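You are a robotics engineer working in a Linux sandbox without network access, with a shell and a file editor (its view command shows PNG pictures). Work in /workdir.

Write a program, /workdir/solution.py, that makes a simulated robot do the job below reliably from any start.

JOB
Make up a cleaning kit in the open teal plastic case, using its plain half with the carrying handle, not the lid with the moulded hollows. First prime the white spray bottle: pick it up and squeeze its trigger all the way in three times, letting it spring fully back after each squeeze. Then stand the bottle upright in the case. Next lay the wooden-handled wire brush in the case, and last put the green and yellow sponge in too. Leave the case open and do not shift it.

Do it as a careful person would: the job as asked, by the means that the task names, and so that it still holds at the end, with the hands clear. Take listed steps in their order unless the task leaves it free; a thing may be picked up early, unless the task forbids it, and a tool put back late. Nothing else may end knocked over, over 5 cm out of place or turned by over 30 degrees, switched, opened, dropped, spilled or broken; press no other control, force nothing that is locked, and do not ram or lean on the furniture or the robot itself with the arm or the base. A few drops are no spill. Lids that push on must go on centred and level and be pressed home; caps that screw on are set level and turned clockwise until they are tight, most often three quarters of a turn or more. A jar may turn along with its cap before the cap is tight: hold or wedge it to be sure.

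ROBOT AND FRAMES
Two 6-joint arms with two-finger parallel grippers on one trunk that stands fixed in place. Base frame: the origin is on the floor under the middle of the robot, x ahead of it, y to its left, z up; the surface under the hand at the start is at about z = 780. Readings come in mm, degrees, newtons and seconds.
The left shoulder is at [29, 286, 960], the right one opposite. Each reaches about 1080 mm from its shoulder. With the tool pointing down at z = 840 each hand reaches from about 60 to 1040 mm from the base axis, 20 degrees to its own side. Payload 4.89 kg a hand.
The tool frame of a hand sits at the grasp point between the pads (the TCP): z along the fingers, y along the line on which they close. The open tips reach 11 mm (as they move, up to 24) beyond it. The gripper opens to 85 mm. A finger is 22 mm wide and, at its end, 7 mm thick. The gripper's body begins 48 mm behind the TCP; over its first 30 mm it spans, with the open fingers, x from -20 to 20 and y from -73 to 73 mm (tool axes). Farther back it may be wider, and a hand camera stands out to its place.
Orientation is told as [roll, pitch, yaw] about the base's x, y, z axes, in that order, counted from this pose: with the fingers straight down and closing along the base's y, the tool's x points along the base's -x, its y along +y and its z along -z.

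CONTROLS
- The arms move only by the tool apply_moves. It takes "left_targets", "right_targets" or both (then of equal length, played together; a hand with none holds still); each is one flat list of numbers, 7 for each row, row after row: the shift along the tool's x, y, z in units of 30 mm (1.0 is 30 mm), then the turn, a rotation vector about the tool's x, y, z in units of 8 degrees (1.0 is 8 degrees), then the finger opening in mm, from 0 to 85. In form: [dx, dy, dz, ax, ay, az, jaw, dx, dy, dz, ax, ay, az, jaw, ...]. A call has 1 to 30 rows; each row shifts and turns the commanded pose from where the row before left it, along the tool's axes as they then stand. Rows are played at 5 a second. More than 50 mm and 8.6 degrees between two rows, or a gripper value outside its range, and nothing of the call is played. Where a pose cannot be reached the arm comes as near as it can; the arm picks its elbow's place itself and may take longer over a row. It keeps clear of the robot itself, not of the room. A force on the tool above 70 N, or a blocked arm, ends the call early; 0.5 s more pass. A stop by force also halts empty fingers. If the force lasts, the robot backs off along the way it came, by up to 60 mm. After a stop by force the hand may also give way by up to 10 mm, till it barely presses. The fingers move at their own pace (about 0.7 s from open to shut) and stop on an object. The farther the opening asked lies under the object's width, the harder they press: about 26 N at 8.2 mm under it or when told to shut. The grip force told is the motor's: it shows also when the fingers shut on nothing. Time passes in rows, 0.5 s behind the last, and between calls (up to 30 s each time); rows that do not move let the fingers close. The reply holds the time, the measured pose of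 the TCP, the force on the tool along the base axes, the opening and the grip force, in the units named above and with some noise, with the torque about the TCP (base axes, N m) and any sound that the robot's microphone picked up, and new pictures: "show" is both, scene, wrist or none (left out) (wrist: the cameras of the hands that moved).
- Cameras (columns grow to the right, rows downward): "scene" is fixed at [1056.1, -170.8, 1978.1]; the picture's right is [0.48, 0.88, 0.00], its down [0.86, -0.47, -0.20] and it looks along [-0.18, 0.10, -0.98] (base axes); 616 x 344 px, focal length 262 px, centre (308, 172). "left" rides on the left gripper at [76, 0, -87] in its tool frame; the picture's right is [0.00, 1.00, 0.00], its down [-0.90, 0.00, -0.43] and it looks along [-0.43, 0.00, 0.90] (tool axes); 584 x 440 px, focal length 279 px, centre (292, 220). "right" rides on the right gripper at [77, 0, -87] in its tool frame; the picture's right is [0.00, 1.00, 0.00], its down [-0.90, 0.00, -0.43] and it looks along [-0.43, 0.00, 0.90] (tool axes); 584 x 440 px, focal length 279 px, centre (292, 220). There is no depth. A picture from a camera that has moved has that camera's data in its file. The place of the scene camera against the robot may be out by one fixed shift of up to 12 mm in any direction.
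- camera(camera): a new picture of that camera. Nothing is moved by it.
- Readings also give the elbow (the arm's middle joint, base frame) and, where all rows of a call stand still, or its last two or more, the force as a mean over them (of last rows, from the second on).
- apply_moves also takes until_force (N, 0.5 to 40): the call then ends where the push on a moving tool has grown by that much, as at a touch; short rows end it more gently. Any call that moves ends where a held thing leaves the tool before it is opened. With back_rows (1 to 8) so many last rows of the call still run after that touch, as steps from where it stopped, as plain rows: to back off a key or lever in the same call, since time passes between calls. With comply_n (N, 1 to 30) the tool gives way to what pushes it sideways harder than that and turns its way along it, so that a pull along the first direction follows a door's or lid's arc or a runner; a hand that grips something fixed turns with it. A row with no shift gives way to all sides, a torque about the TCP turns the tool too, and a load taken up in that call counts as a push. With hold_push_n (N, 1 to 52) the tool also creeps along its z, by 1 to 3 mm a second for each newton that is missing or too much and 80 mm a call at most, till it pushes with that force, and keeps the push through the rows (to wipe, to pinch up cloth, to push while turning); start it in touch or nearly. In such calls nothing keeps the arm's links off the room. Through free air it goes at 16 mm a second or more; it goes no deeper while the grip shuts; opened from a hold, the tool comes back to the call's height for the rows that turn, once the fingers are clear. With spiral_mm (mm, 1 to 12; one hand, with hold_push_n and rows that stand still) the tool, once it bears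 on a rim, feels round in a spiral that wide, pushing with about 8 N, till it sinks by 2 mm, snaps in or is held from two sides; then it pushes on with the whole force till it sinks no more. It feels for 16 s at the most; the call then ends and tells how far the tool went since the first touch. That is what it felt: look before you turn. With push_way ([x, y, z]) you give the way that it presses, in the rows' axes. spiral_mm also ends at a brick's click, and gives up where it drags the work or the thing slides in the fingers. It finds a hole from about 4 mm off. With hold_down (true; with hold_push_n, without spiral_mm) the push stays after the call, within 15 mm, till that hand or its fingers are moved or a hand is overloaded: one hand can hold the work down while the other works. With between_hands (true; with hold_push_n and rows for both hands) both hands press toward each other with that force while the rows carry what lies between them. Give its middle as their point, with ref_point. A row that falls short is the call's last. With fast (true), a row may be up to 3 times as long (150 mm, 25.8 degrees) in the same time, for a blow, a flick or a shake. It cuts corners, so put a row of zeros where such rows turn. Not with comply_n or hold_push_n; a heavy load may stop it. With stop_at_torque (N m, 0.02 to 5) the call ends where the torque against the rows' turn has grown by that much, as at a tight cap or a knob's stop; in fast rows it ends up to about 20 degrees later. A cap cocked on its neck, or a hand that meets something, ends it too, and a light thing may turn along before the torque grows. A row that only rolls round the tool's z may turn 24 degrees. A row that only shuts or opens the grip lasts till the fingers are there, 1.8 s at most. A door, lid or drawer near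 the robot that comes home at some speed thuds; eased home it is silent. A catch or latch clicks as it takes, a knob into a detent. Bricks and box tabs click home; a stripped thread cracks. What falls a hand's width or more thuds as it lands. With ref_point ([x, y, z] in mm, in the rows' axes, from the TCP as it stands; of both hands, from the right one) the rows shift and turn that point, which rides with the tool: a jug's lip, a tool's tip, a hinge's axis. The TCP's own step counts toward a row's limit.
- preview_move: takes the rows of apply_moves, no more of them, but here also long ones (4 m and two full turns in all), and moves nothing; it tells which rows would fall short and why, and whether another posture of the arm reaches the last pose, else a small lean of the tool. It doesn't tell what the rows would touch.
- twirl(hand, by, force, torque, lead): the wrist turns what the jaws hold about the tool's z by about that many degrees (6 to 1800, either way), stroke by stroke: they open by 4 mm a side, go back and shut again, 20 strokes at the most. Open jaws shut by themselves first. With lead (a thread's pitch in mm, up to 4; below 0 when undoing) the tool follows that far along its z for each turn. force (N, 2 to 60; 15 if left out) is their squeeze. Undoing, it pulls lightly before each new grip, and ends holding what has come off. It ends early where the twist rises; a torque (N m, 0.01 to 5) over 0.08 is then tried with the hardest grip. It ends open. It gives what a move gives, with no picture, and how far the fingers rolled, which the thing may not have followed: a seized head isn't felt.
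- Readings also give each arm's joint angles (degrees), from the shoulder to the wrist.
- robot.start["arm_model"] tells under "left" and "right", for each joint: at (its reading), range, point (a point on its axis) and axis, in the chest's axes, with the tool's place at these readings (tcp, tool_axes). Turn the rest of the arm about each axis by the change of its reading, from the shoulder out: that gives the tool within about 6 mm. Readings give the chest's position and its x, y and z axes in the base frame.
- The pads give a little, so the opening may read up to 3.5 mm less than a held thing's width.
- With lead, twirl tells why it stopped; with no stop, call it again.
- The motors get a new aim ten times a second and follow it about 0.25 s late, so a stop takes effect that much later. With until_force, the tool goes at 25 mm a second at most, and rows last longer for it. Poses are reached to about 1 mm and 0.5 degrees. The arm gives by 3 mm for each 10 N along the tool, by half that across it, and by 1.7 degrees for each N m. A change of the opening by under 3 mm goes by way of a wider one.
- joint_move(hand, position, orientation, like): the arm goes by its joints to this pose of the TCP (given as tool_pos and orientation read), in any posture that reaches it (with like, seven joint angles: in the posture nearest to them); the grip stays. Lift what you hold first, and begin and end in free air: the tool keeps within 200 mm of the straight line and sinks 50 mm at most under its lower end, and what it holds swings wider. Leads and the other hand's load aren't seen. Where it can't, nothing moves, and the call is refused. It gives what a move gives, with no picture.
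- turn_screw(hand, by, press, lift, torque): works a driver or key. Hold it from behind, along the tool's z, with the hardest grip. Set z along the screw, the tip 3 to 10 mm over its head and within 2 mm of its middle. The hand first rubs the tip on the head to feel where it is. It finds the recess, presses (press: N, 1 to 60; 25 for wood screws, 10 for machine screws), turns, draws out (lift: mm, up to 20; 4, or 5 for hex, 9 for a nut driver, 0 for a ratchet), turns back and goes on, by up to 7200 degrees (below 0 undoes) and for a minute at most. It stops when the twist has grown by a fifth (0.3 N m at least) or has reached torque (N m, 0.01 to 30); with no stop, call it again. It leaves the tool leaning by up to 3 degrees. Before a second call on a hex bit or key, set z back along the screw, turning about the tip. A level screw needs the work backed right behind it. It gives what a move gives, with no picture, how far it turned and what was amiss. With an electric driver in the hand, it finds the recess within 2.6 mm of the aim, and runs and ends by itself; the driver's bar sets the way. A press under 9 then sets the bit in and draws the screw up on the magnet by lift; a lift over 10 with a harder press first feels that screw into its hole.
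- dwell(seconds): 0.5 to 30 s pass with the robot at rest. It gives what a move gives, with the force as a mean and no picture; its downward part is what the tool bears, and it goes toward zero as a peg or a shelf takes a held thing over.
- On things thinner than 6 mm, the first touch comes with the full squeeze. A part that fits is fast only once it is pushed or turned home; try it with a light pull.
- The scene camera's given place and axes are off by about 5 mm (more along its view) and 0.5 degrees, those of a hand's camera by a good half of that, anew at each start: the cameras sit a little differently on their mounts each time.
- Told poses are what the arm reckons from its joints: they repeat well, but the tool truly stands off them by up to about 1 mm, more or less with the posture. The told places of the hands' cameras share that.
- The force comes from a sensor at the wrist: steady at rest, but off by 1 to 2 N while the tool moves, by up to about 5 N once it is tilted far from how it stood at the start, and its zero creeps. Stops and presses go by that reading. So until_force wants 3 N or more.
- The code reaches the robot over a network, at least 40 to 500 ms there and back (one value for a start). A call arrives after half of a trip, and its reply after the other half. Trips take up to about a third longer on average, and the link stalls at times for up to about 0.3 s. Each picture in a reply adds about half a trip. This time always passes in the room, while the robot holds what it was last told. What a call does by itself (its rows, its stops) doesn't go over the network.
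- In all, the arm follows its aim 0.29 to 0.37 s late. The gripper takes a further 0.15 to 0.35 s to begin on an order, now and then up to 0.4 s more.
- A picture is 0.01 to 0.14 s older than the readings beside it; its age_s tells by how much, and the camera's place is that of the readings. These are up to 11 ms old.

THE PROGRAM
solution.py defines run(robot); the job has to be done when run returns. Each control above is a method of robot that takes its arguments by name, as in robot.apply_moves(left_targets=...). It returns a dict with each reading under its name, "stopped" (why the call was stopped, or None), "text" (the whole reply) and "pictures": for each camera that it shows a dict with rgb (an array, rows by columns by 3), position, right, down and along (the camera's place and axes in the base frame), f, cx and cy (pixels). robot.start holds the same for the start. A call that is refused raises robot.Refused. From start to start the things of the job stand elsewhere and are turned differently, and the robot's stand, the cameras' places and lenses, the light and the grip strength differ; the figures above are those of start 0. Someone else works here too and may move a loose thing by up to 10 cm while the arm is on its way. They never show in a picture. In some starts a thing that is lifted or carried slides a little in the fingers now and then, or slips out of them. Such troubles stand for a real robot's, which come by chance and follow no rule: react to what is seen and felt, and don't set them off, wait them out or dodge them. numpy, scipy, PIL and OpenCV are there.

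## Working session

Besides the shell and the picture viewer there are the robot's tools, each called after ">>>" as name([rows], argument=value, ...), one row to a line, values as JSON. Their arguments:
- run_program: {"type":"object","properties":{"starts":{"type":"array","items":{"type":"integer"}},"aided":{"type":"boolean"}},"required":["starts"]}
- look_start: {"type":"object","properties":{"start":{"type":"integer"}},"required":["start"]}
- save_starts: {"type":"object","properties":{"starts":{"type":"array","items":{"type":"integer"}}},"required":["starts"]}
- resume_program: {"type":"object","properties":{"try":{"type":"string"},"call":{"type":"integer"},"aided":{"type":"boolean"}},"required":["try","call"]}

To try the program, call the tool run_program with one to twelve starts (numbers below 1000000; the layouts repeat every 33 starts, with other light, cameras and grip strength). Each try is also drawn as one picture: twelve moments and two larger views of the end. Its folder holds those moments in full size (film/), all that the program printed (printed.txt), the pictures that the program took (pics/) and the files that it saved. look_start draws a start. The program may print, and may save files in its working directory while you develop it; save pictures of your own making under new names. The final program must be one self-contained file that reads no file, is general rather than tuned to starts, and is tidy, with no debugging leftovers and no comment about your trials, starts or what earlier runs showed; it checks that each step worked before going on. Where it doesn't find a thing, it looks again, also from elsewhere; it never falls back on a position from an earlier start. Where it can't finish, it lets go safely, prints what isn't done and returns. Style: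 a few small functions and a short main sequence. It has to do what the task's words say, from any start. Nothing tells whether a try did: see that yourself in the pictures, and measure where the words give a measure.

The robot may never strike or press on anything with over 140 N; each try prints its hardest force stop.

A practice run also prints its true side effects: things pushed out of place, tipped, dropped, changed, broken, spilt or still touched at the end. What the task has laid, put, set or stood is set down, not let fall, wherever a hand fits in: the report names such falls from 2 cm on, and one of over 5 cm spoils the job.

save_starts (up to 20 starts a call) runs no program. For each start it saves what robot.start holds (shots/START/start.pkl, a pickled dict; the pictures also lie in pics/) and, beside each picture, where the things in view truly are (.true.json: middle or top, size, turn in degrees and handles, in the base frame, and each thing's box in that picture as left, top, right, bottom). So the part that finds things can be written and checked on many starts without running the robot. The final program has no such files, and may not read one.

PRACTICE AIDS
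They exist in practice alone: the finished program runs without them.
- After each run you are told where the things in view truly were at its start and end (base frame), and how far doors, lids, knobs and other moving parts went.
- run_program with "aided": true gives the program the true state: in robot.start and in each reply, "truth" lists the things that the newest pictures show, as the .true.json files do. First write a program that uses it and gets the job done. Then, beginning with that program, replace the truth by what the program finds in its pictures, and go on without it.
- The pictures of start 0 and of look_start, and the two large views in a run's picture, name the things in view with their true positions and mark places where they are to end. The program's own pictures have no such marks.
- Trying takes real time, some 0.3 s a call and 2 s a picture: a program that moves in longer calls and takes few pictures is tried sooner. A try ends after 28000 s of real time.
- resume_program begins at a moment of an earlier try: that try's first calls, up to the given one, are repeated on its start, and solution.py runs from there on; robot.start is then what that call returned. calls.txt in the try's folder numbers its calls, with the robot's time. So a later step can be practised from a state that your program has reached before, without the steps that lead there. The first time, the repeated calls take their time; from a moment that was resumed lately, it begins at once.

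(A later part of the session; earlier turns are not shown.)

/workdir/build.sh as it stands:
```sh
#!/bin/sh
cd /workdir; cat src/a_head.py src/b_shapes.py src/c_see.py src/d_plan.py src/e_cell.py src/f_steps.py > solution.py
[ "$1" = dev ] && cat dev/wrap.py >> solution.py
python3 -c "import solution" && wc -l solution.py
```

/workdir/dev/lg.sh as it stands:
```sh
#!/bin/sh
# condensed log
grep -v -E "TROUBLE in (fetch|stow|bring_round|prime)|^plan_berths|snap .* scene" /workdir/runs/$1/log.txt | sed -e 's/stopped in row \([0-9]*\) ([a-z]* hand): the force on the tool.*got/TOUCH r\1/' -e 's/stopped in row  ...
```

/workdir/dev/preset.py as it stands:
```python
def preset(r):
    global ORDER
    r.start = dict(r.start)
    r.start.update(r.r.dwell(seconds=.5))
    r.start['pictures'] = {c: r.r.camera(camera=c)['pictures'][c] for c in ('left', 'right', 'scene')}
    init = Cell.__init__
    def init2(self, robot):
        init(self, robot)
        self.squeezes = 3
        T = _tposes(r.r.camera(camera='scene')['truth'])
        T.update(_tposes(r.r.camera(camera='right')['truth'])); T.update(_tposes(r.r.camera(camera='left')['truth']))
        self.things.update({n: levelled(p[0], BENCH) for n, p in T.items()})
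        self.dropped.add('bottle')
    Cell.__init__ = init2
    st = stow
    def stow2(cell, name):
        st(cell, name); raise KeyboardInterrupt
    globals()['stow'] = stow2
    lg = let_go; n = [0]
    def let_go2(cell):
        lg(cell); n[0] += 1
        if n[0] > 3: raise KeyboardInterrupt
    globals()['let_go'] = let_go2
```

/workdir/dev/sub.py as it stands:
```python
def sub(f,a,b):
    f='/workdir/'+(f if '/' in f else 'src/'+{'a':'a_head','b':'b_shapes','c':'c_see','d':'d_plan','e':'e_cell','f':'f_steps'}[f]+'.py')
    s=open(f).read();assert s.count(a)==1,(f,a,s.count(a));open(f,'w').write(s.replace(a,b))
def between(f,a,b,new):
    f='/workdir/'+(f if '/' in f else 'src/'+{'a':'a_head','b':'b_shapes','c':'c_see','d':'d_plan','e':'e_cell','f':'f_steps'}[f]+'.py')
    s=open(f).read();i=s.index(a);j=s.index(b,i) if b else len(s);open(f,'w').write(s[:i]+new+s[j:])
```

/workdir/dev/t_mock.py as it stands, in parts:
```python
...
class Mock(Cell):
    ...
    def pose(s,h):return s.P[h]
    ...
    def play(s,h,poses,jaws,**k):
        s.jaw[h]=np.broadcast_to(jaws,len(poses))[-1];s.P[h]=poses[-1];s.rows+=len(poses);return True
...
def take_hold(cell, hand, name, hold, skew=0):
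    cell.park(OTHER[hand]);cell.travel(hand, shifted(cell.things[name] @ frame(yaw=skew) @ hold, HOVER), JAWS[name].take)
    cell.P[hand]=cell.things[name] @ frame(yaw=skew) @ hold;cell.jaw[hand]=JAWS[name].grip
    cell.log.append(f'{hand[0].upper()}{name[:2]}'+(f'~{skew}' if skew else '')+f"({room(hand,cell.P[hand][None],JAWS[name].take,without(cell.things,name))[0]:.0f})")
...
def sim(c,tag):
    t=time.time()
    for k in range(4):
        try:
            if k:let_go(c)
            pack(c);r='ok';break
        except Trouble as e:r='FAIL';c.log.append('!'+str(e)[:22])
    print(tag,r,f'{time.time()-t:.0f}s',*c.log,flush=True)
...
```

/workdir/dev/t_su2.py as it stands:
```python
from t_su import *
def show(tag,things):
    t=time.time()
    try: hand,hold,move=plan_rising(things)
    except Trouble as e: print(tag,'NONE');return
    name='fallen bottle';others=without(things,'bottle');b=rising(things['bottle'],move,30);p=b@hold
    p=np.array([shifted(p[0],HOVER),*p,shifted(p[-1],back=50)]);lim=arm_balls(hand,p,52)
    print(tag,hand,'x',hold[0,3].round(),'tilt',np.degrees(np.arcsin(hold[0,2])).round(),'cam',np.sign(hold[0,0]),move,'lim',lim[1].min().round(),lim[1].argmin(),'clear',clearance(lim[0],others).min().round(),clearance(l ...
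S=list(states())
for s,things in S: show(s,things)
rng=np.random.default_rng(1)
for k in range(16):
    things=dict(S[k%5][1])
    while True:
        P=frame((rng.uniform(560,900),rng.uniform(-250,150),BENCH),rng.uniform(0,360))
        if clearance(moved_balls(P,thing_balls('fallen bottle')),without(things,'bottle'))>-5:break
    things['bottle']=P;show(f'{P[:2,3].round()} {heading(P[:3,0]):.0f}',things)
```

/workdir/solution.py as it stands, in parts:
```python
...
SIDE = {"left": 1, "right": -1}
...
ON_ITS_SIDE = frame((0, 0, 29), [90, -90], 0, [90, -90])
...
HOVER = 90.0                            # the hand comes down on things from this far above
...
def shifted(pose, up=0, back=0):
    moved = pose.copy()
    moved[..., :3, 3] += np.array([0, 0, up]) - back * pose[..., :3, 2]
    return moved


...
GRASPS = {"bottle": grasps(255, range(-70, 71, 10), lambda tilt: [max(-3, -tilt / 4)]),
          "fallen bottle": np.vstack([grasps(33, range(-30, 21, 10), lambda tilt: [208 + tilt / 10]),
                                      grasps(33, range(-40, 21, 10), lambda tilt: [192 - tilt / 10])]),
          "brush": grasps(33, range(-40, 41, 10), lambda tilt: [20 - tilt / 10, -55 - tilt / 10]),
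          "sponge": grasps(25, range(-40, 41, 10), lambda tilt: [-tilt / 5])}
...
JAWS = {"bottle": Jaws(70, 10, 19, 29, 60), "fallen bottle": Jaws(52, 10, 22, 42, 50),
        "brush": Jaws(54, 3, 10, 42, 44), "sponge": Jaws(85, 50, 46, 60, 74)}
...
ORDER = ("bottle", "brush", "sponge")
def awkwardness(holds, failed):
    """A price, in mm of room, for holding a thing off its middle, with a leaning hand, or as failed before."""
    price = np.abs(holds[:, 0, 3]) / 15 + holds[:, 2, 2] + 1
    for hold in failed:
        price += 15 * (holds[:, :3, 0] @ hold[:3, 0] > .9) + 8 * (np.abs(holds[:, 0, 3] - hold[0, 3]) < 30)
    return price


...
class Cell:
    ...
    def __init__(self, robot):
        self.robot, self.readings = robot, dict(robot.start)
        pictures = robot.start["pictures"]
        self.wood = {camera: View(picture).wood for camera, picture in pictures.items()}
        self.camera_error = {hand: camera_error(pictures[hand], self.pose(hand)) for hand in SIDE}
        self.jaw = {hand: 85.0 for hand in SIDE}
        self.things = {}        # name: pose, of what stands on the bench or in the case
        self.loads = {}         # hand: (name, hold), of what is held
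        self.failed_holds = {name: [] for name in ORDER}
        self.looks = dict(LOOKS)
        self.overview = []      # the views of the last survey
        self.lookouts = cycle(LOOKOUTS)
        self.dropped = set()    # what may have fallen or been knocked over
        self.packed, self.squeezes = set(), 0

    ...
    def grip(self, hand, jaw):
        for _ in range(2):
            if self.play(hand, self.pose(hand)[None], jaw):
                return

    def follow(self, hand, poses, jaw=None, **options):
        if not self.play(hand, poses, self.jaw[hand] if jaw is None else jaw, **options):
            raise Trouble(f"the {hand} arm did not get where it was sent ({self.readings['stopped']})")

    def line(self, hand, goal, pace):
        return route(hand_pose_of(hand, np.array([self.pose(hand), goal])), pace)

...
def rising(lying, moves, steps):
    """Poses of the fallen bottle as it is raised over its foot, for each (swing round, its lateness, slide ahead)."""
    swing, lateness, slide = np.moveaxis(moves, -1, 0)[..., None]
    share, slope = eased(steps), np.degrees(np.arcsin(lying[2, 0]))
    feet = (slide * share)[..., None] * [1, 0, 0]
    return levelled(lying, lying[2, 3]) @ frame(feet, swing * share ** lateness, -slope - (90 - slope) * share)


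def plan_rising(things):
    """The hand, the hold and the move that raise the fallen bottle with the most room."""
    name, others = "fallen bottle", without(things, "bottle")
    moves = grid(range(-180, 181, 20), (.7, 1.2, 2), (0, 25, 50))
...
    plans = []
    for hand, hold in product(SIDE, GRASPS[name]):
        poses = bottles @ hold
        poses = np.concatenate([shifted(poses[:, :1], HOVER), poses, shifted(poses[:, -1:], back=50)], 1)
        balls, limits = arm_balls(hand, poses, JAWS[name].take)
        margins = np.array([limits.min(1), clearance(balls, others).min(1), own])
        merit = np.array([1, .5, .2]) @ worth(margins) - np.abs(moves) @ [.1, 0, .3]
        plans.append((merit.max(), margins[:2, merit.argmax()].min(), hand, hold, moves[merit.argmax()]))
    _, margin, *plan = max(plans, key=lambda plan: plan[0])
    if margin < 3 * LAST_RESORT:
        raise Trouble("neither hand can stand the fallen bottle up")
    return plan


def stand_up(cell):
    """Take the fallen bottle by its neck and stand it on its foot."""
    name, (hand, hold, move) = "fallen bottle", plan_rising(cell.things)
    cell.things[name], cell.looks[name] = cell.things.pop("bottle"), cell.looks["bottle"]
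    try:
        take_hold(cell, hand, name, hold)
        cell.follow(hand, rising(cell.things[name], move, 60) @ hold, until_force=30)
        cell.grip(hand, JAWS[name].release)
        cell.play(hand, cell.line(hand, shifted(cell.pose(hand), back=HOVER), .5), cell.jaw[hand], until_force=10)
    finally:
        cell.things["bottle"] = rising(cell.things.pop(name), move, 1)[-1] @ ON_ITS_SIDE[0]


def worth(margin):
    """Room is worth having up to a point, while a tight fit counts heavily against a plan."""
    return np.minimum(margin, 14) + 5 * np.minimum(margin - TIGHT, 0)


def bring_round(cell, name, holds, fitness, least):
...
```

```bash
cd /workdir; dev/lg.sh 027_start146 | grep -v "snap\|fit \(case\|tester\|brush\|sponge\)" | sed -n '/#91 /,$p' | grep -v " l n" | head -36 | cut -c1-140; sed -n '/^def plan_rising/,/^def worth/p' src/f_steps.py | head -8
```

```text
 #91 t455.7 r n6 [718,-237,1125,120,-10] F[0.0,0.1,-0.2] w85.2/60.8 g0.1 
 TRUTH spray bottle [ 883 -367 923.] -> [ 717 -236 915.] yaw -60.0 tilt 0
 fit bottle q0.92 a6566 at [ 721 -241 780.] 121 moved [-1 -0.1 0 ] 1.3 ERR [-2.5 -0.7 0 ] yaw 1.3 pitch -0.0 tt 0
take_hold right bottle 0
 #94 t464.4 r n30 [591,-287,1125,9,-35] F[-2.2,0.4,0.6] w85.2/60.8 g0.0 
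 #95 t468.2 r n15 [723,-244,1125,-58,-50] F[-0.7,-2.7,0.0] w85.2/60.8 g0.0 
 #96 t469.6 r n1 [723,-244,1125,-58,-50] F[-0.1,-2.4,0.0] w85.2/70.8 g0.1 
 fit bottle q0.88 a6362 at [ 720 -240 780.] 121 moved [1 0 0.] -0.4 ERR [-1.5 -0.6 0 ] yaw 0.9 pitch -0.0 tt 0
 #98 t471.4 r n2 [721,-242,1125,-60,-50] F[-0.2,-2.3,-0.1] w85.2/70.8 g0.1 
 #99 t476.3 r n14g [722,-242,1035,-59,-50] F[0.4,-2.2,-0.1] w85.2/70.8 g0.1 
 #100 t478.2 r n1 [722,-243,1035,-59,-50] F[-1.2,-0.8,0.7] w85.2/24.0 g35.6 
 #101 t479.8 r n4 [722,-243,1084,-59,-50] F[0.6,-1.9,-8.2] w85.2/24.0 g35.6 
stow bottle
 margin 9.6 cpu 4.7
let_go
put_aside right
set_down right
 #102 t490.3 r n2 [723,-243,1085,-59,-50] F[-0.2,-2.1,-8.5] w85.2/24.0 g35.7 
 #103 t493.7 r n11g [722,-242,1035,-59,-50] F[-0.3,-2.4,-7.5] w85.2/24.0 g35.7 TOUCH r9
 #104 t495.3 r n1 [722,-242,1035,-59,-50] F[0.1,-1.7,-0.5] w85.2/60.8 g0.0 
 #105 t497.4 r n6 [723,-243,1125,-59,-50] F[0.2,-2.0,-0.5] w85.2/60.8 g0.0 
 fit bottle q0.86 a6377 at [ 720 -238 780.] 122 moved [ 2 -0 0.] 0.9 ERR [-0.2 -1.5 0 ] yaw 0.9 pitch -0.0 tt 0
survey
 #107 t504.1 r n27 [700,-380,1271,25,20] F[0.7,-1.7,-1.3] w85.2/60.8 g0.0 
 #108 t505.5 r n1 [700,-380,1271,25,20] F[1.1,-1.5,-1.0] w85.2/85.2 g0.0 
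 #113 t514.9 r n8 [865,-393,1170,2,8] F[-0.3,-0.4,0.5] w85.2/85.2 g0.2 
 #115 t519.6 r n17 [430,-479,1199,0,0] F[-0.4,-0.7,-0.3] w85.2/85.2 g0.1 
 fit bottle q0.57 a22176 at [ 719 -239 780.] 123 moved [ 0 -0 0.] 0.4 ERR [-0 -0.7 -0 ] yaw 2.2 pitch -0.0 tt 0
 FALLEN brush~0 q0.98 a7599 at [555 240 800.] yaw -157 p0 | true [556.0,237.0,800.0] yaw -157.0 tilt 0 z [780.0,820.0]
fetch bottle
 margin 9.8 cpu 7.2
take_hold right bottle 0
 #121 t556.7 r n30 [721,-243,1125,123,40] F[-0.2,-2.1,0.3] w85.2/70.5 g0.2 
 #122 t557.8 r n1 [720,-242,1125,123,40] F[0.2,-1.6,0.1] w85.2/70.5 g0.0 
 fit bottle q0.91 a10527 at [ 718 -236 780.] 121 moved [ 3 -0 0.] -2.6 ERR [ 3 -0.6 -0 ] yaw -0.4 pitch -0.0 tt 0
 #124 t559.4 r n2 [720,-238,1125,120,40] F[0.5,-1.8,-0.2] w85.2/70.5 g0.1 
def plan_rising(things):
    """The hand, the hold and the move that raise the fallen bottle with the most room."""
    name, others = "fallen bottle", without(things, "bottle")
    moves = grid(range(-180, 181, 20), (.7, 1.2, 2), (0, 25, 50))
    bottles = rising(things["bottle"], moves, 24)
    own = clearance(moved_balls(bottles[:, 8:], thing_balls(name)), others).min(1)
    plans = []
    for hand, hold in product(SIDE, GRASPS[name]):
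```

```bash
cd /workdir/dev; python3 - <<'E'
from sub import *
sub('e','self.failed_holds = {name: [] for name in ORDER}','self.failed_holds = {name: [] for name in GRASPS}')
sub('f','def plan_rising(things):','def plan_rising(things, failed):')
sub('f','''    for hand, hold in product(SIDE, GRASPS[name]):
        poses = bottles @ hold''','''    for hand, (hold, price) in product(SIDE, zip(GRASPS[name], awkwardness(GRASPS[name], failed))):
        poses = bottles @ hold''')
sub('f','np.abs(moves) @ [.1, 0, .3]','np.abs(moves) @ [.1, 0, .3] - 3 * price')
between('f','def stand_up','def worth','''def stand_up(cell):
    """Take the fallen bottle by its neck and stand it on its foot."""
    name = "fallen bottle"
    hand, hold, move = plan_rising(cell.things, cell.failed_holds[name])
    cell.things[name], cell.looks[name] = cell.things.pop("bottle"), cell.looks["bottle"]
    try:
        take_hold(cell, hand, name, hold)
        cell.follow(hand, rising(cell.things[name], move, 59) @ hold, until_force=30)
        cell.grip(hand, JAWS[name].release)
        cell.play(hand, cell.line(hand, shifted(cell.pose(hand), back=HOVER), .5), cell.jaw[hand], until_force=10)
    except Trouble:
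        cell.failed_holds[name].append(hold)
        raise
    finally:
        cell.things["bottle"] = rising(cell.things.pop(name), move, 1)[-1] @ ON_ITS_SIDE[0]


''')
sub('dev/t_su2.py','plan_rising(things)','plan_rising(things,[])')
sub('dev/t_su2.py','range(16)','range(4)')
E
python3 t_su2.py; mv preset.py preset_bottle.py; cd ..; ./build.sh; awk 'length>120' solution.py; python3 -c "import solution"; cd dev; timeout 300 python3 t_mock.py 1 2 | tail -8
```

```text
134 right x 193.0 tilt -10.0 cam -1.0 [120.    0.7  50. ] lim -29.0 13 clear -13.0 6 own -14.0 6s
137 right x 191.0 tilt 10.0 cam -1.0 [20.   0.7 50. ] lim -17.0 32 clear -1.0 1 own -5.0 4s
139 left x 196.0 tilt -40.0 cam 1.0 [140.    0.7   0. ] lim 19.0 1 clear -22.0 1 own 1.0 3s
146 right x 194.0 tilt -20.0 cam -1.0 [-100.     0.7   50. ] lim 8.0 14 clear 1.0 1 own -6.0 5s
153 NONE
[841. -86.] -162 right x 194.0 tilt -20.0 cam 1.0 [-100.     0.7    0. ] lim 17.0 31 clear 20.0 0 own 8.0 4s
[ 714. -196.] 145 right x 194.0 tilt -20.0 cam -1.0 [-20.    0.7   0. ] lim 14.0 32 clear 20.0 0 own 5.0 4s
[ 629. -145.] -90 right x 193.0 tilt -10.0 cam -1.0 [0.  0.7 0. ] lim 16.0 32 clear 20.0 0 own 20.0 4s
[655. -56.] -7 right x 192.0 tilt -0.0 cam -1.0 [0.  0.7 0. ] lim 15.0 31 clear 20.0 0 own 20.0 4s
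1118 solution.py
1 ok 28s Rbo(20) v(11) Lbr(20) v(20) Rbr(20) v(11) Rsp(20) v(9)
2 ok 24s Lbo~-30(20) v(20) Rbo(20) v(20) Rbr(20) v(8) Rsp(20) v(5)
```

>>> run_program(starts=[157,158,159,160,161,162,163,164,165,166,167,168])

```text
start 157: the program ran to its end; ended at 350 s after 123 calls; force stops 0; side effects: none; picture: runs/030_start157/film.png
truly, at the start (base frame, mm): spray bottle middle [809.0, 23.0, 915.0], turned 40.0 degrees; teal tool case top [914.0, -233.0, 788.0], turned -143.0 degrees; wire brush middle [598.0, 348.0, 800.0], turned 44.0 degrees; sponge middle [764.0, 170.0, 796.0]; tool case middle [892.0, -206.0, 816.0], turned -140.0 degrees; steel surface plate middle [453.0, 71.0, 786.0], turned -45.0 degrees
truly, at the end (base frame, mm): spray bottle middle [897.0, -316.0, 923.0], turned -141.0 degrees; spray bottle trigger middle [925.0, -293.0, 1013.0], turned to -0.0 degrees (shut 0.0, open 20.0); teal tool case top [914.0, -233.0, 788.0], turned -143.0 degrees; wire brush middle [899.0, -196.0, 808.0], turned 43.0 degrees; sponge middle [990.0, -218.0, 804.0]; tool case middle [892.0, -206.0, 816.0], turned -140.0 degrees
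truly, parts that move: spray bottle trigger turns from 0 (shut) to 20 (open) degrees: -0 at the start, -0 to 20 on the way, -0 at the end; tester run key slides from 0 (shut) to 2 (open) mm: -0 at the start, -0 to -0 on the way, -0 at the end; tester test key slides from 0 (shut) to 2 (open) mm: -0 at the start, -0 to -0 on the way, -0 at the end; tool case lid turns from 0 (shut) to 175 (open) degrees: 175 at the start, 175 to 175 on the way, 175 at the end; inner tool case latch turns from 0 (shut) to 100 (open) degrees: 17 at the start, 17 to 17 on the way, 17 at the end; outer tool case latch turns from 0 (shut) to 100 (open) degrees: 17 at the start, 17 to 17 on the way, 17 at the end
The bottle is primed and the kit is packed.

start 158: the program ran to its end; ended at 251 s after 90 calls; force stops 0; side effects: none; picture: runs/030_start158/film.png
truly, at the start (base frame, mm): spray bottle middle [846.0, 30.0, 915.0], turned 142.0 degrees; spray bottle trigger middle [875.0, 8.0, 1005.0], turned to -0.0 degrees (shut 0.0, open 20.0); teal tool case top [1005.0, -354.0, 788.0], turned -122.0 degrees; wire brush middle [608.0, 103.0, 800.0], turned -39.0 degrees; sponge middle [764.0, 170.0, 796.0]; tool case middle [975.0, -338.0, 816.0], turned -119.0 degrees; steel surface plate middle [453.0, 71.0, 786.0], turned -45.0 degrees
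truly, at the end (base frame, mm): spray bottle middle [1070.0, -297.0, 923.0], turned -149.0 degrees; spray bottle trigger middle [1102.0, -278.0, 1013.0], turned to -0.0 degrees (shut 0.0, open 20.0); teal tool case top [1005.0, -354.0, 788.0], turned -122.0 degrees; wire brush middle [967.0, -330.0, 808.0], turned -115.0 degrees; sponge middle [1010.0, -426.0, 804.0]; tool case middle [975.0, -338.0, 816.0], turned -119.0 degrees
truly, parts that move: spray bottle trigger turns from 0 (shut) to 20 (open) degrees: -0 at the start, -0 to 20 on the way, -0 at the end; tester run key slides from 0 (shut) to 2 (open) mm: -0 at the start, -0 to -0 on the way, -0 at the end; tester test key slides from 0 (shut) to 2 (open) mm: -0 at the start, -0 to -0 on the way, -0 at the end; tool case lid turns from 0 (shut) to 175 (open) degrees: 175 at the start, 175 to 175 on the way, 175 at the end; outer tool case latch turns from 0 (shut) to 100 (open) degrees: 17 at the start, 17 to 17 on the way, 17 at the end; inner tool case latch turns from 0 (shut) to 100 (open) degrees: 17 at the start, 17 to 17 on the way, 17 at the end; carton end flap turns from -70 (shut) to 40 (open) degrees: -0.1 at the start, -0.1 to -0.1 on the way, -0.1 at the end; carton top flap turns from -60 (shut) to 65 (open) degrees: 0 at the start, 0 to 0 on the way, 0 at the end
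The bottle is primed and the kit is packed.

start 159: the program ran to its end; ended at 259 s after 103 calls; force stops 0; side effects: none; picture: runs/030_start159/film.png
truly, at the start (base frame, mm): spray bottle middle [803.0, 144.0, 915.0], turned 37.0 degrees; spray bottle trigger middle [773.0, 122.0, 1005.0], turned to -0.0 degrees (shut 0.0, open 20.0); teal tool case top [909.0, -218.0, 788.0], turned -135.0 degrees; wire brush middle [641.0, 151.0, 800.0], turned -38.0 degrees; sponge middle [728.0, 205.0, 796.0]; tool case middle [883.0, -195.0, 816.0], turned -131.0 degrees; steel surface plate middle [417.0, 106.0, 786.0], turned -45.0 degrees
truly, at the end (base frame, mm): spray bottle middle [989.0, -179.0, 923.0], turned -146.0 degrees; spray bottle trigger middle [1019.0, -159.0, 1013.0], turned to -0.0 degrees (shut 0.0, open 20.0); teal tool case top [909.0, -218.0, 788.0], turned -135.0 degrees; wire brush middle [885.0, -185.0, 808.0], turned 48.0 degrees; sponge middle [897.0, -286.0, 804.0]; tool case middle [883.0, -195.0, 816.0], turned -131.0 degrees
truly, parts that move: spray bottle trigger turns from 0 (shut) to 20 (open) degrees: -0 at the start, -0 to 20 on the way, -0 at the end; tester run key slides from 0 (shut) to 2 (open) mm: -0 at the start, -0 to -0 on the way, -0 at the end; tester test key slides from 0 (shut) to 2 (open) mm: -0 at the start, -0 to -0 on the way, -0 at the end; tool case lid turns from 0 (shut) to 175 (open) degrees: 175 at the start, 175 to 175 on the way, 175 at the end; outer tool case latch turns from 0 (shut) to 100 (open) degrees: 17 at the start, 17 to 17 on the way, 17 at the end; inner tool case latch turns from 0 (shut) to 100 (open) degrees: 17 at the start, 17 to 17 on the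 way, 17 at the end
The bottle is primed and the kit is packed.

start 160: the program ran to its end; ended at 298 s after 103 calls; force stops 0; side effects: none; picture: runs/030_start160/film.png
truly, at the start (base frame, mm): spray bottle middle [749.0, -147.0, 915.0], turned -134.0 degrees; spray bottle trigger middle [775.0, -121.0, 1005.0], turned to -0.0 degrees (shut 0.0, open 20.0); teal tool case top [973.0, -419.0, 788.0], turned -157.0 degrees; wire brush middle [777.0, 351.0, 800.0], turned -98.0 degrees; sponge middle [764.0, 99.0, 796.0]; tool case middle [957.0, -388.0, 816.0], turned -154.0 degrees; steel surface plate middle [453.0, 0.0, 786.0], turned -45.0 degrees
truly, at the end (base frame, mm): spray bottle middle [1033.0, -338.0, 923.0], turned -154.0 degrees; teal tool case top [973.0, -419.0, 788.0], turned -157.0 degrees; wire brush middle [991.0, -438.0, 808.0], turned -147.0 degrees; sponge middle [875.0, -424.0, 804.0]; tool case middle [957.0, -388.0, 816.0], turned -154.0 degrees
truly, parts that move: spray bottle trigger turns from 0 (shut) to 20 (open) degrees: -0 at the start, -0 to 20 on the way, -0 at the end; tester run key slides from 0 (shut) to 2 (open) mm: -0 at the start, -0 to -0 on the way, -0 at the end; tester test key slides from 0 (shut) to 2 (open) mm: -0 at the start, -0 to -0 on the way, -0 at the end; tool case lid turns from 0 (shut) to 175 (open) degrees: 175 at the start, 175 to 175 on the way, 175 at the end; grinder collet turns from 0 (shut) to 360 (open) degrees: 0 at the start, 0 to 0 on the way, 0 at the end; inner tool case latch turns from 0 (shut) to 100 (open) degrees: 17 at the start, 17 to 17 on the way, 17 at the end; outer tool case latch turns from 0 (shut) to 100 (open) degrees: 17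 at the start, 17 to 17 on the way, 17 at the end
The bottle is primed and the kit is packed.

start 161: the program ran to its end; ended at 224 s after 86 calls; force stops 0; side effects: none; picture: runs/030_start161/film.png
truly, at the start (base frame, mm): spray bottle middle [772.0, -33.0, 915.0], turned -136.0 degrees; spray bottle trigger middle [798.0, -7.0, 1005.0], turned to -0.0 degrees (shut 0.0, open 20.0); teal tool case top [1000.0, -329.0, 788.0], turned 156.0 degrees; wire brush middle [672.0, 336.0, 800.0], turned -143.0 degrees; sponge middle [799.0, 134.0, 796.0]; tool case middle [1012.0, -297.0, 816.0], turned 159.0 degrees; steel surface plate middle [488.0, 35.0, 786.0], turned -45.0 degrees
truly, at the end (base frame, mm): spray bottle middle [1035.0, -396.0, 923.0], turned 160.0 degrees; spray bottle trigger middle [1069.0, -409.0, 1013.0], turned to -0.0 degrees (shut 0.0, open 20.0); teal tool case top [1000.0, -329.0, 788.0], turned 156.0 degrees; wire brush middle [1016.0, -302.0, 808.0], turned 151.0 degrees; sponge middle [926.0, -335.0, 804.0]; tool case middle [1012.0, -297.0, 816.0], turned 159.0 degrees
truly, parts that move: spray bottle trigger turns from 0 (shut) to 20 (open) degrees: -0 at the start, -0 to 20 on the way, -0 at the end; tool case lid turns from 0 (shut) to 175 (open) degrees: 175 at the start, 175 to 175 on the way, 175 at the end; inner tool case latch turns from 0 (shut) to 100 (open) degrees: 17 at the start, 17 to 17 on the way, 17 at the end; tester run key slides from 0 (shut) to 2 (open) mm: -0 at the start, -0 to -0 on the way, -0 at the end; tester test key slides from 0 (shut) to 2 (open) mm: -0 at the start, -0 to -0 on the way, -0 at the end; outer tool case latch turns from 0 (shut) to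 100 (open) degrees: 17 at the start, 17 to 17 on the way, 17 at the end
The bottle is primed and the kit is packed.

start 162: the program ran to its end; ended at 275 s after 104 calls; force stops 0; side effects: none; picture: runs/030_start162/film.png
truly, at the start (base frame, mm): spray bottle middle [1008.0, 141.0, 915.0], turned 25.0 degrees; teal tool case top [882.0, -235.0, 788.0], turned -76.0 degrees; wire brush middle [595.0, 237.0, 800.0], turned -165.0 degrees; sponge middle [728.0, 134.0, 796.0]; tool case middle [849.0, -245.0, 816.0], turned -73.0 degrees; steel surface plate middle [417.0, 35.0, 786.0], turned -45.0 degrees; tester test key middle [849.0, 286.0, 852.0], slid to -0.0 (shut 0.0, open 2.0)
truly, at the end (base frame, mm): spray bottle middle [927.0, -304.0, 923.0], turned -162.0 degrees; spray bottle trigger middle [962.0, -292.0, 1013.0], turned to -0.0 degrees (shut 0.0, open 20.0); teal tool case top [882.0, -235.0, 788.0], turned -76.0 degrees; wire brush middle [829.0, -241.0, 808.0], turned -80.0 degrees; sponge middle [897.0, -166.0, 804.0]; tool case middle [849.0, -245.0, 816.0], turned -73.0 degrees
truly, parts that move: tester test key slides from 0 (shut) to 2 (open) mm: -0 at the start, -0 to -0 on the way, -0 at the end; spray bottle trigger turns from 0 (shut) to 20 (open) degrees: -0 at the start, -0 to 20 on the way, -0 at the end; tester run key slides from 0 (shut) to 2 (open) mm: -0 at the start, -0 to -0 on the way, -0 at the end; outer tool case latch turns from 0 (shut) to 100 (open) degrees: 17 at the start, 17 to 17 on the way, 17 at the end; grinder collet turns from 0 (shut) to 360 (open) degrees: 0 at the start, 0 to 0 on the way, 0 at the end; tool case lid turns from 0 (shut) to 175 (open) degrees: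 175 at the start, 175 to 175 on the way, 175 at the end; grinder switch slides from 0 (shut) to 12 (open) mm: 0 at the start, 0 to 0 on the way, 0 at the end; inner tool case latch turns from 0 (shut) to 100 (open) degrees: 17 at the start, 17 to 17 on the way, 17 at the end
The bottle is primed and the kit is packed.

start 163: the program ran to its end; ended at 250 s after 87 calls; force stops 0; side effects: none; picture: runs/030_start163/film.png
truly, at the start (base frame, mm): spray bottle middle [831.0, 26.0, 915.0], turned -138.0 degrees; spray bottle trigger middle [858.0, 51.0, 1005.0], turned to -0.0 degrees (shut 0.0, open 20.0); teal tool case top [921.0, -365.0, 788.0], turned -103.0 degrees; wire brush middle [703.0, 302.0, 800.0], turned -134.0 degrees; sponge middle [728.0, 135.0, 796.0]; tool case middle [887.0, -359.0, 816.0], turned -100.0 degrees; steel surface plate middle [417.0, 36.0, 786.0], turned -45.0 degrees; tester test key middle [849.0, 287.0, 852.0], slid to -0.0 (shut 0.0, open 2.0)
truly, at the end (base frame, mm): spray bottle middle [968.0, -287.0, 923.0], turned -113.0 degrees; spray bottle trigger middle [982.0, -254.0, 1013.0], turned to -0.0 degrees (shut 0.0, open 20.0); teal tool case top [921.0, -365.0, 788.0], turned -103.0 degrees; wire brush middle [883.0, -365.0, 808.0], turned -99.0 degrees; sponge middle [949.0, -430.0, 804.0]; tool case middle [887.0, -359.0, 816.0], turned -100.0 degrees
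truly, parts that move: spray bottle trigger turns from 0 (shut) to 20 (open) degrees: -0 at the start, -0 to 20 on the way, -0 at the end; tester test key slides from 0 (shut) to 2 (open) mm: -0 at the start, -0 to -0 on the way, -0 at the end; tester run key slides from 0 (shut) to 2 (open) mm: -0 at the start, -0 to -0 on the way, -0 at the end; tool case lid turns from 0 (shut) to 175 (open) degrees: 175 at the start, 175 to 175 on the way, 175 at the end; outer tool case latch turns from 0 (shut) to 100 (open) degrees: 17 at the start, 17 to 17 on the way, 17 at the end; inner tool case latch turns from 0 (shut) to 100 (open) degrees: 17 at the start, 17 to 17 on the way, 17 at the end
The bottle is primed and the kit is packed.

start 164: the program ran to its end; ended at 267 s after 101 calls; force stops 0; side effects: none; picture: runs/030_start164/film.png
truly, at the start (base frame, mm): spray bottle middle [662.0, 77.0, 915.0], turned -101.0 degrees; spray bottle trigger middle [669.0, 113.0, 1005.0], turned to -0.0 degrees (shut 0.0, open 20.0); teal tool case top [894.0, -249.0, 788.0], turned -52.0 degrees; wire brush middle [660.0, 404.0, 800.0], turned -164.0 degrees; sponge middle [728.0, 205.0, 796.0]; tool case middle [868.0, -272.0, 816.0], turned -49.0 degrees; tester test key middle [849.0, 357.0, 852.0], slid to -0.0 (shut 0.0, open 2.0); steel surface plate middle [417.0, 106.0, 786.0], turned -45.0 degrees; tester run key middle [916.0, 291.0, 852.0], slid to -0.0 (shut 0.0, open 2.0)
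truly, at the end (base frame, mm): spray bottle middle [865.0, -157.0, 923.0], turned 161.0 degrees; spray bottle trigger middle [900.0, -169.0, 1013.0], turned to -0.0 degrees (shut 0.0, open 20.0); teal tool case top [894.0, -249.0, 788.0], turned -52.0 degrees; wire brush middle [870.0, -279.0, 808.0], turned 131.0 degrees; sponge middle [956.0, -264.0, 804.0]; tool case middle [868.0, -272.0, 816.0], turned -49.0 degrees
truly, parts that move: spray bottle trigger turns from 0 (shut) to 20 (open) degrees: -0 at the start, -0 to 20 on the way, -0 at the end; tester test key slides from 0 (shut) to 2 (open) mm: -0 at the start, -0 to -0 on the way, -0 at the end; tester run key slides from 0 (shut) to 2 (open) mm: -0 at the start, -0 to -0 on the way, -0 at the end; tool case lid turns from 0 (shut) to 175 (open) degrees: 175 at the start, 175 to 175 on the way, 175 at the end; outer tool case latch turns from 0 (shut) to 100 (open) degrees: 17 at the start, 17 to 17 on the way, 17 at the end
The bottle is primed and the kit is packed.

start 165: the program ran to its end; ended at 234 s after 87 calls; force stops 0; side effects: none; picture: runs/030_start165/film.png
truly, at the start (base frame, mm): spray bottle middle [738.0, -5.0, 915.0], turned -156.0 degrees; spray bottle trigger middle [772.0, 10.0, 1005.0], turned to -0.0 degrees (shut 0.0, open 20.0); teal tool case top [969.0, -407.0, 788.0], turned -19.0 degrees; wire brush middle [705.0, 332.0, 800.0], turned 27.0 degrees; sponge middle [728.0, 135.0, 796.0]; tool case middle [959.0, -441.0, 816.0], turned -16.0 degrees; tester test key middle [849.0, 287.0, 852.0], slid to -0.0 (shut 0.0, open 2.0); steel surface plate middle [417.0, 36.0, 786.0], turned -45.0 degrees; tester run key middle [916.0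, 220.0, 852.0], slid to -0.0 (shut 0.0, open 2.0)
truly, at the end (base frame, mm): spray bottle middle [891.0, -336.0, 923.0], turned 164.0 degrees; spray bottle trigger middle [927.0, -346.0, 1013.0], turned to -0.0 degrees (shut 0.0, open 20.0); teal tool case top [969.0, -407.0, 788.0], turned -19.0 degrees; wire brush middle [974.0, -449.0, 808.0], turned -16.0 degrees; sponge middle [1040.0, -390.0, 804.0]; tool case middle [959.0, -441.0, 816.0], turned -16.0 degrees
truly, parts that move: spray bottle trigger turns from 0 (shut) to 20 (open) degrees: -0 at the start, -0 to 20 on the way, -0 at the end; tester test key slides from 0 (shut) to 2 (open) mm: -0 at the start, -0 to -0 on the way, -0 at the end; tester run key slides from 0 (shut) to 2 (open) mm: -0 at the start, -0 to -0 on the way, -0 at the end; outer tool case latch turns from 0 (shut) to 100 (open) degrees: 17 at the start, 17 to 17 on the way, 17 at the end; tool case lid turns from 0 (shut) to 175 (open) degrees: 175 at the start, 175 to 175 on the way, 175 at the end; inner tool case latch turns from 0 (shut) to 100 (open) degrees: 17 at the start, 17 to 17 on the way, 17 at the end; grinder switch slides from 0 (shut) to 12 (open) mm: 0 at the start, 0 to 0 on the way, 0 at the end
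The bottle is primed and the kit is packed.

start 166: the program ran to its end; ended at 454 s after 150 calls; force stops 0; side effects: none; picture: runs/030_start166/film.png
truly, at the start (base frame, mm): spray bottle middle [567.0, -15.0, 915.0], turned 175.0 degrees; spray bottle trigger middle [604.0, -18.0, 1005.0], turned to -0.0 degrees (shut 0.0, open 20.0); teal tool case top [896.0, -333.0, 788.0], turned -36.0 degrees; wire brush middle [643.0, 400.0, 800.0], turned -131.0 degrees; sponge middle [693.0, 170.0, 796.0]; tool case middle [877.0, -362.0, 816.0], turned -33.0 degrees; steel surface plate middle [382.0, 71.0, 786.0], turned -45.0 degrees; tester test key middle [814.0, 322.0, 852.0], slid to -0.0 (shut 0.0, open 2.0)
truly, at the end (base frame, mm): spray bottle middle [840.0, -255.0, 923.0], turned -33.0 degrees; spray bottle trigger middle [809.0, -235.0, 1013.0], turned to -0.0 degrees (shut 0.0, open 20.0); teal tool case top [896.0, -333.0, 788.0], turned -36.0 degrees; wire brush middle [873.0, -364.0, 808.0], turned -33.0 degrees; sponge middle [968.0, -336.0, 804.0]; tool case middle [877.0, -362.0, 816.0], turned -33.0 degrees
truly, parts that move: spray bottle trigger turns from 0 (shut) to 20 (open) degrees: -0 at the start, -0 to 20 on the way, -0 at the end; tester test key slides from 0 (shut) to 2 (open) mm: -0 at the start, -0 to -0 on the way, -0 at the end; outer tool case latch turns from 0 (shut) to 100 (open) degrees: 17 at the start, 17 to 17 on the way, 17 at the end; tester run key slides from 0 (shut) to 2 (open) mm: -0 at the start, -0 to -0 on the way, -0 at the end; tool case lid turns from 0 (shut) to 175 (open) degrees: 175 at the start, 175 to 175 on the way, 175 at the end; inner tool case latch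 turns from 0 (shut) to 100 (open) degrees: 17 at the start, 17 to 17 on the way, 17 at the end; carton bottom flap turns from -100 (shut) to 30 (open) degrees: 0.1 at the start, 0.1 to 0.1 on the way, 0.1 at the end; carton end flap turns from -70 (shut) to 40 (open) degrees: -0.1 at the start, -0.1 to -0.1 on the way, -0.1 at the end
Setback: the bottle is no longer between the fingers.
Setback: the bottle is no longer between the fingers.
The bottle is primed and the kit is packed.

start 167: the program ran to its end; ended at 300 s after 104 calls; force stops 0; side effects: none; picture: runs/030_start167/film.png
truly, at the start (base frame, mm): spray bottle middle [982.0, 163.0, 915.0], turned -111.0 degrees; teal tool case top [937.0, -314.0, 788.0], turned -166.0 degrees; wire brush middle [651.0, 441.0, 800.0], turned 30.0 degrees; sponge middle [693.0, 170.0, 796.0]; tool case middle [927.0, -281.0, 816.0], turned -163.0 degrees; steel surface plate middle [382.0, 71.0, 786.0], turned -45.0 degrees; tester test key middle [814.0, 322.0, 852.0], slid to -0.0 (shut 0.0, open 2.0); tester run key middle [880.0, 255.0, 852.0], slid to -0.0 (shut 0.0, open 2.0)
truly, at the end (base frame, mm): spray bottle middle [1029.0, -333.0, 923.0], turned -163.0 degrees; spray bottle trigger middle [1064.0, -323.0, 1013.0], turned to -0.0 degrees (shut 0.0, open 20.0); teal tool case top [937.0, -314.0, 788.0], turned -166.0 degrees; wire brush middle [940.0, -270.0, 808.0], turned 24.0 degrees; sponge middle [901.0, -365.0, 804.0]; tool case middle [927.0, -281.0, 816.0], turned -163.0 degrees
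truly, parts that move: tester test key slides from 0 (shut) to 2 (open) mm: -0 at the start, -0 to -0 on the way, -0 at the end; tester run key slides from 0 (shut) to 2 (open) mm: -0 at the start, -0 to -0 on the way, -0 at the end; spray bottle trigger turns from 0 (shut) to 20 (open) degrees: -0 at the start, -0 to 20 on the way, -0 at the end; tool case lid turns from 0 (shut) to 175 (open) degrees: 175 at the start, 175 to 175 on the way, 175 at the end; grinder collet turns from 0 (shut) to 360 (open) degrees: 0 at the start, 0 to 0 on the way, 0 at the end; grinder switch slides from 0 (shut) to 12 (open) mm: 0 at the start, 0 to 0 on the way, 0 at the end; outer tool case latch turns from 0 (shut) to 100 (open) degrees: 17 at the start, 17 to 17 on the way, 17 at the end
The bottle is primed and the kit is packed.

start 168: the program ran to its end; ended at 233 s after 86 calls; force stops 0; side effects: none; picture: runs/030_start168/film.png
truly, at the start (base frame, mm): spray bottle middle [851.0, -14.0, 915.0], turned -137.0 degrees; teal tool case top [904.0, -344.0, 788.0], turned 65.0 degrees; wire brush middle [707.0, -11.0, 800.0], turned 136.0 degrees; sponge middle [764.0, 99.0, 796.0]; tool case middle [936.0, -358.0, 816.0], turned 68.0 degrees; outer tool case latch middle [501.0, -318.0, 894.0], turned to 17.0 degrees (shut 0.0, open 100.0); tool case lid middle [687.0, -255.0, 816.0], turned to 175.0 degrees (shut 0.0, open 175.0); inner tool case latch middle [598.0, -81.0, 894.0], turned to 17.0 degrees (shut 0.0, open 100.0); tester test key middle [884.0, 251.0, 852.0], slid to -0.0 (shut 0.0, open 2.0); steel surface plate middle [453.0, 0.0, 786.0], turned -45.0 degrees; tester run key middle [951.0, 185.0, 852.0], slid to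 -0.0 (shut 0.0, open 2.0)
truly, at the end (base frame, mm): spray bottle middle [878.0, -275.0, 923.0], turned -111.0 degrees; spray bottle trigger middle [891.0, -241.0, 1013.0], turned to -0.0 degrees (shut 0.0, open 20.0); teal tool case top [904.0, -344.0, 788.0], turned 65.0 degrees; wire brush middle [937.0, -367.0, 808.0], turned -112.0 degrees; sponge middle [843.0, -409.0, 804.0]; tool case middle [936.0, -358.0, 816.0], turned 68.0 degrees; outer tool case latch middle [501.0, -318.0, 894.0], turned to 17.0 degrees (shut 0.0, open 100.0)
truly, parts that move: outer tool case latch turns from 0 (shut) to 100 (open) degrees: 17 at the start, 17 to 17 on the way, 17 at the end; tool case lid turns from 0 (shut) to 175 (open) degrees: 175 at the start, 175 to 175 on the way, 175 at the end; inner tool case latch turns from 0 (shut) to 100 (open) degrees: 17 at the start, 17 to 17 on the way, 17 at the end; tester test key slides from 0 (shut) to 2 (open) mm: -0 at the start, -0 to -0 on the way, -0 at the end; tester run key slides from 0 (shut) to 2 (open) mm: -0 at the start, -0 to -0 on the way, -0 at the end; spray bottle trigger turns from 0 (shut) to 20 (open) degrees: -0 at the start, -0 to 20 on the way, -0 at the end
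The bottle is primed and the kit is packed.
```

```bash
cd /workdir; ls runs | tail -30; wc solution.py; cp -n solution.py dev/sol_030.py; cat dev/pv.py; ls runs/030_start166 runs/030_start166/film
```

```text
022_start145
023_start152
024_start130
024_start133
024_start138
024_start141
024_start145
024_start152
025_start132
025_start134
025_start137
025_start139
025_start146
025_start153
026_start139
027_start146
028_start134
029_start137
030_start157
030_start158
030_start159
030_start160
030_start161
030_start162
030_start163
030_start164
030_start165
030_start166
030_start167
030_start168
 1118  6832 54621 solution.py
import sys,cv2,numpy as np
ims=[]
for a in sys.argv[2:]:
    im=cv2.imread(f'/workdir/runs/{sys.argv[1]}/{a}' if '/' in a else f'/workdir/runs/{sys.argv[1]}/pics/{a}.png')
    if 'scene' not in a and '/' not in a: im=im[::-1,::-1].copy()
    k=min(584/im.shape[1],440/im.shape[0]);im=cv2.resize(im,None,fx=k,fy=k);c=np.zeros((440,584,3),np.uint8);c[:im.shape[0],:im.shape[1]]=im
    cv2.putText(c,a,(5,20),0,.6,(0,255,255),2);ims.append(c)
n=3 if len(ims)>4 else 2
while len(ims)%n:ims.append(ims[0]*0)
cv2.imwrite('/workdir/view/a.png',np.vstack([np.hstack(ims[i:i+n]) for i in range(0,len(ims),n)]))
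runs/030_start166:
calls.txt
film
film.png
pics
printed.txt
solution.py

runs/030_start166/film:
00_0s.png
01_13s.png
02_45s.png
03_61s.png
04_109s.png
05_132s.png
06_171s.png
07_207s.png
08_273s.png
09_321s.png
10_406s.png
11_454s.png
```

View /workdir/runs/030_start166/film.png

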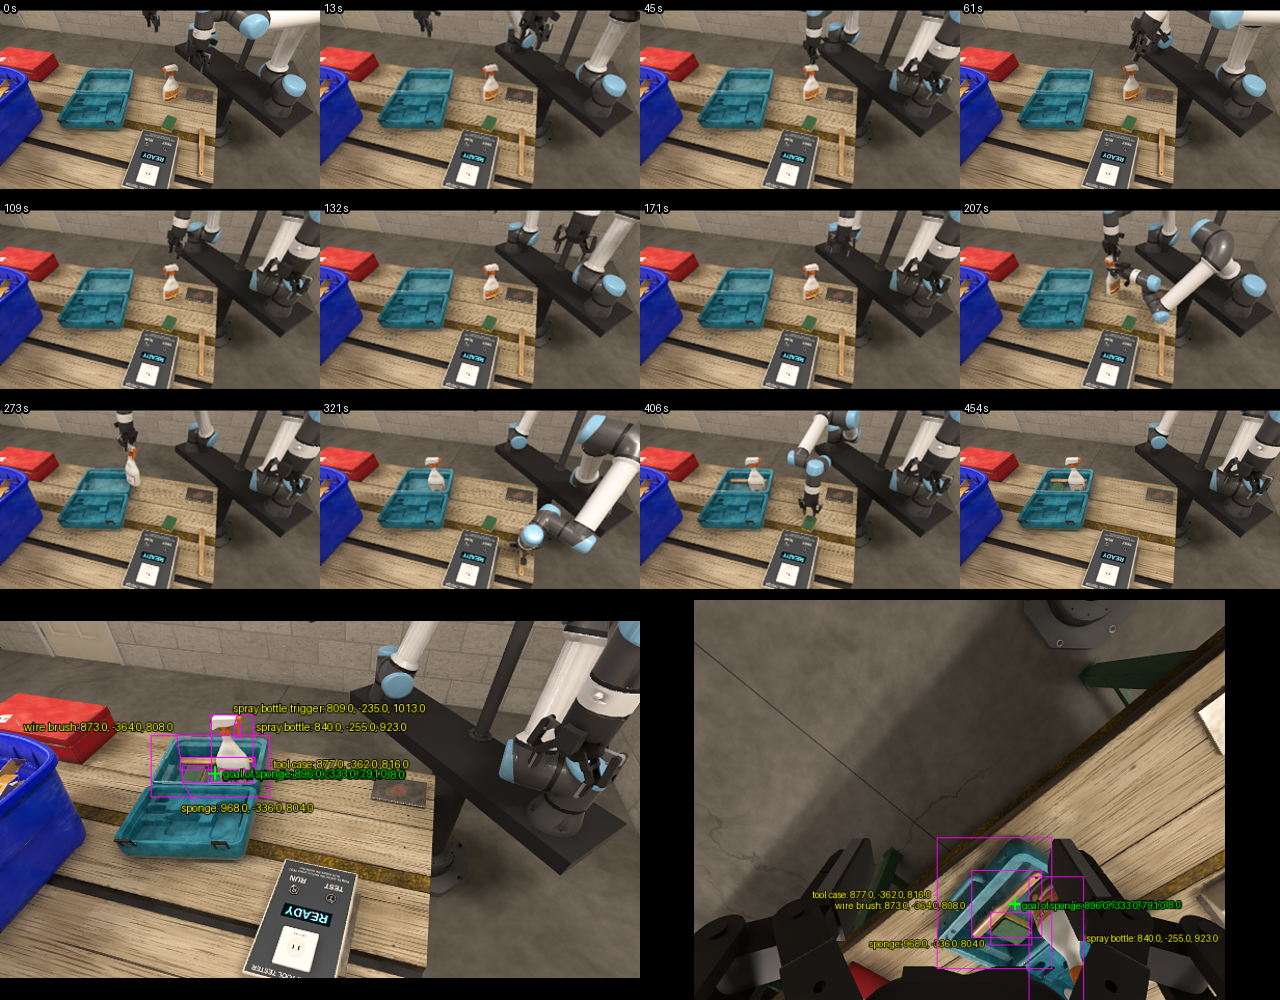

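```bash
cd /workdir; for d in runs/030_start*; do echo "== $d"; cat $d/printed.txt | cut -c1-200; wc -l $d/calls.txt; done; head -60 runs/030_start157/calls.txt | cut -c1-200
```

```text
== runs/030_start157
The bottle is primed and the kit is packed.
123 runs/030_start157/calls.txt
== runs/030_start158
The bottle is primed and the kit is packed.
90 runs/030_start158/calls.txt
== runs/030_start159
The bottle is primed and the kit is packed.
103 runs/030_start159/calls.txt
== runs/030_start160
The bottle is primed and the kit is packed.
103 runs/030_start160/calls.txt
== runs/030_start161
The bottle is primed and the kit is packed.
86 runs/030_start161/calls.txt
== runs/030_start162
The bottle is primed and the kit is packed.
104 runs/030_start162/calls.txt
== runs/030_start163
The bottle is primed and the kit is packed.
87 runs/030_start163/calls.txt
== runs/030_start164
The bottle is primed and the kit is packed.
101 runs/030_start164/calls.txt
== runs/030_start165
The bottle is primed and the kit is packed.
87 runs/030_start165/calls.txt
== runs/030_start166
Setback: the bottle is no longer between the fingers.
Setback: the bottle is no longer between the fingers.
The bottle is primed and the kit is packed.
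150 runs/030_start166/calls.txt
== runs/030_start167
The bottle is primed and the kit is packed.
104 runs/030_start167/calls.txt
== runs/030_start168
The bottle is primed and the kit is packed.
86 runs/030_start168/calls.txt
1 3.9 s apply_moves
2 6.3 s apply_moves
3 6.5 s camera
4 6.8 s camera
5 7.1 s camera
6 11.4 s apply_moves
7 11.5 s camera
8 27.6 s apply_moves
9 35.5 s apply_moves
10 37.3 s apply_moves
11 37.4 s camera
12 38.8 s apply_moves
13 43.8 s apply_moves
14 45.6 s apply_moves
15 47.2 s apply_moves
16 51.1 s apply_moves
17 52.3 s apply_moves
18 55.7 s apply_moves
19 57.7 s apply_moves
20 59.9 s apply_moves
21 60.1 s camera
22 67.2 s apply_moves
23 68.8 s apply_moves
24 70.4 s apply_moves
25 77.7 s apply_moves
26 79.5 s apply_moves
27 79.7 s camera
28 81.1 s apply_moves
29 86.1 s apply_moves
30 87.7 s apply_moves
31 89.3 s apply_moves
32 96.5 s apply_moves
33 102.1 s apply_moves
34 108.3 s apply_moves
35 108.5 s camera
36 110.4 s apply_moves
37 116.4 s apply_moves
38 117.8 s apply_moves
39 119.5 s apply_moves
40 120.5 s apply_moves
41 122.2 s apply_moves
42 123.3 s apply_moves
43 125.5 s apply_moves
44 125.6 s camera
45 127.0 s apply_moves
46 133.0 s apply_moves
47 134.6 s apply_moves
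48 136.3 s apply_moves
49 137.3 s apply_moves
50 139.0 s apply_moves
51 140.0 s apply_moves
52 142.2 s apply_moves
53 142.3 s camera
54 143.7 s apply_moves
55 149.7 s apply_moves
56 151.3 s apply_moves
57 153.0 s apply_moves
58 154.0 s apply_moves
59 155.7 s apply_moves
60 156.7 s apply_moves
```

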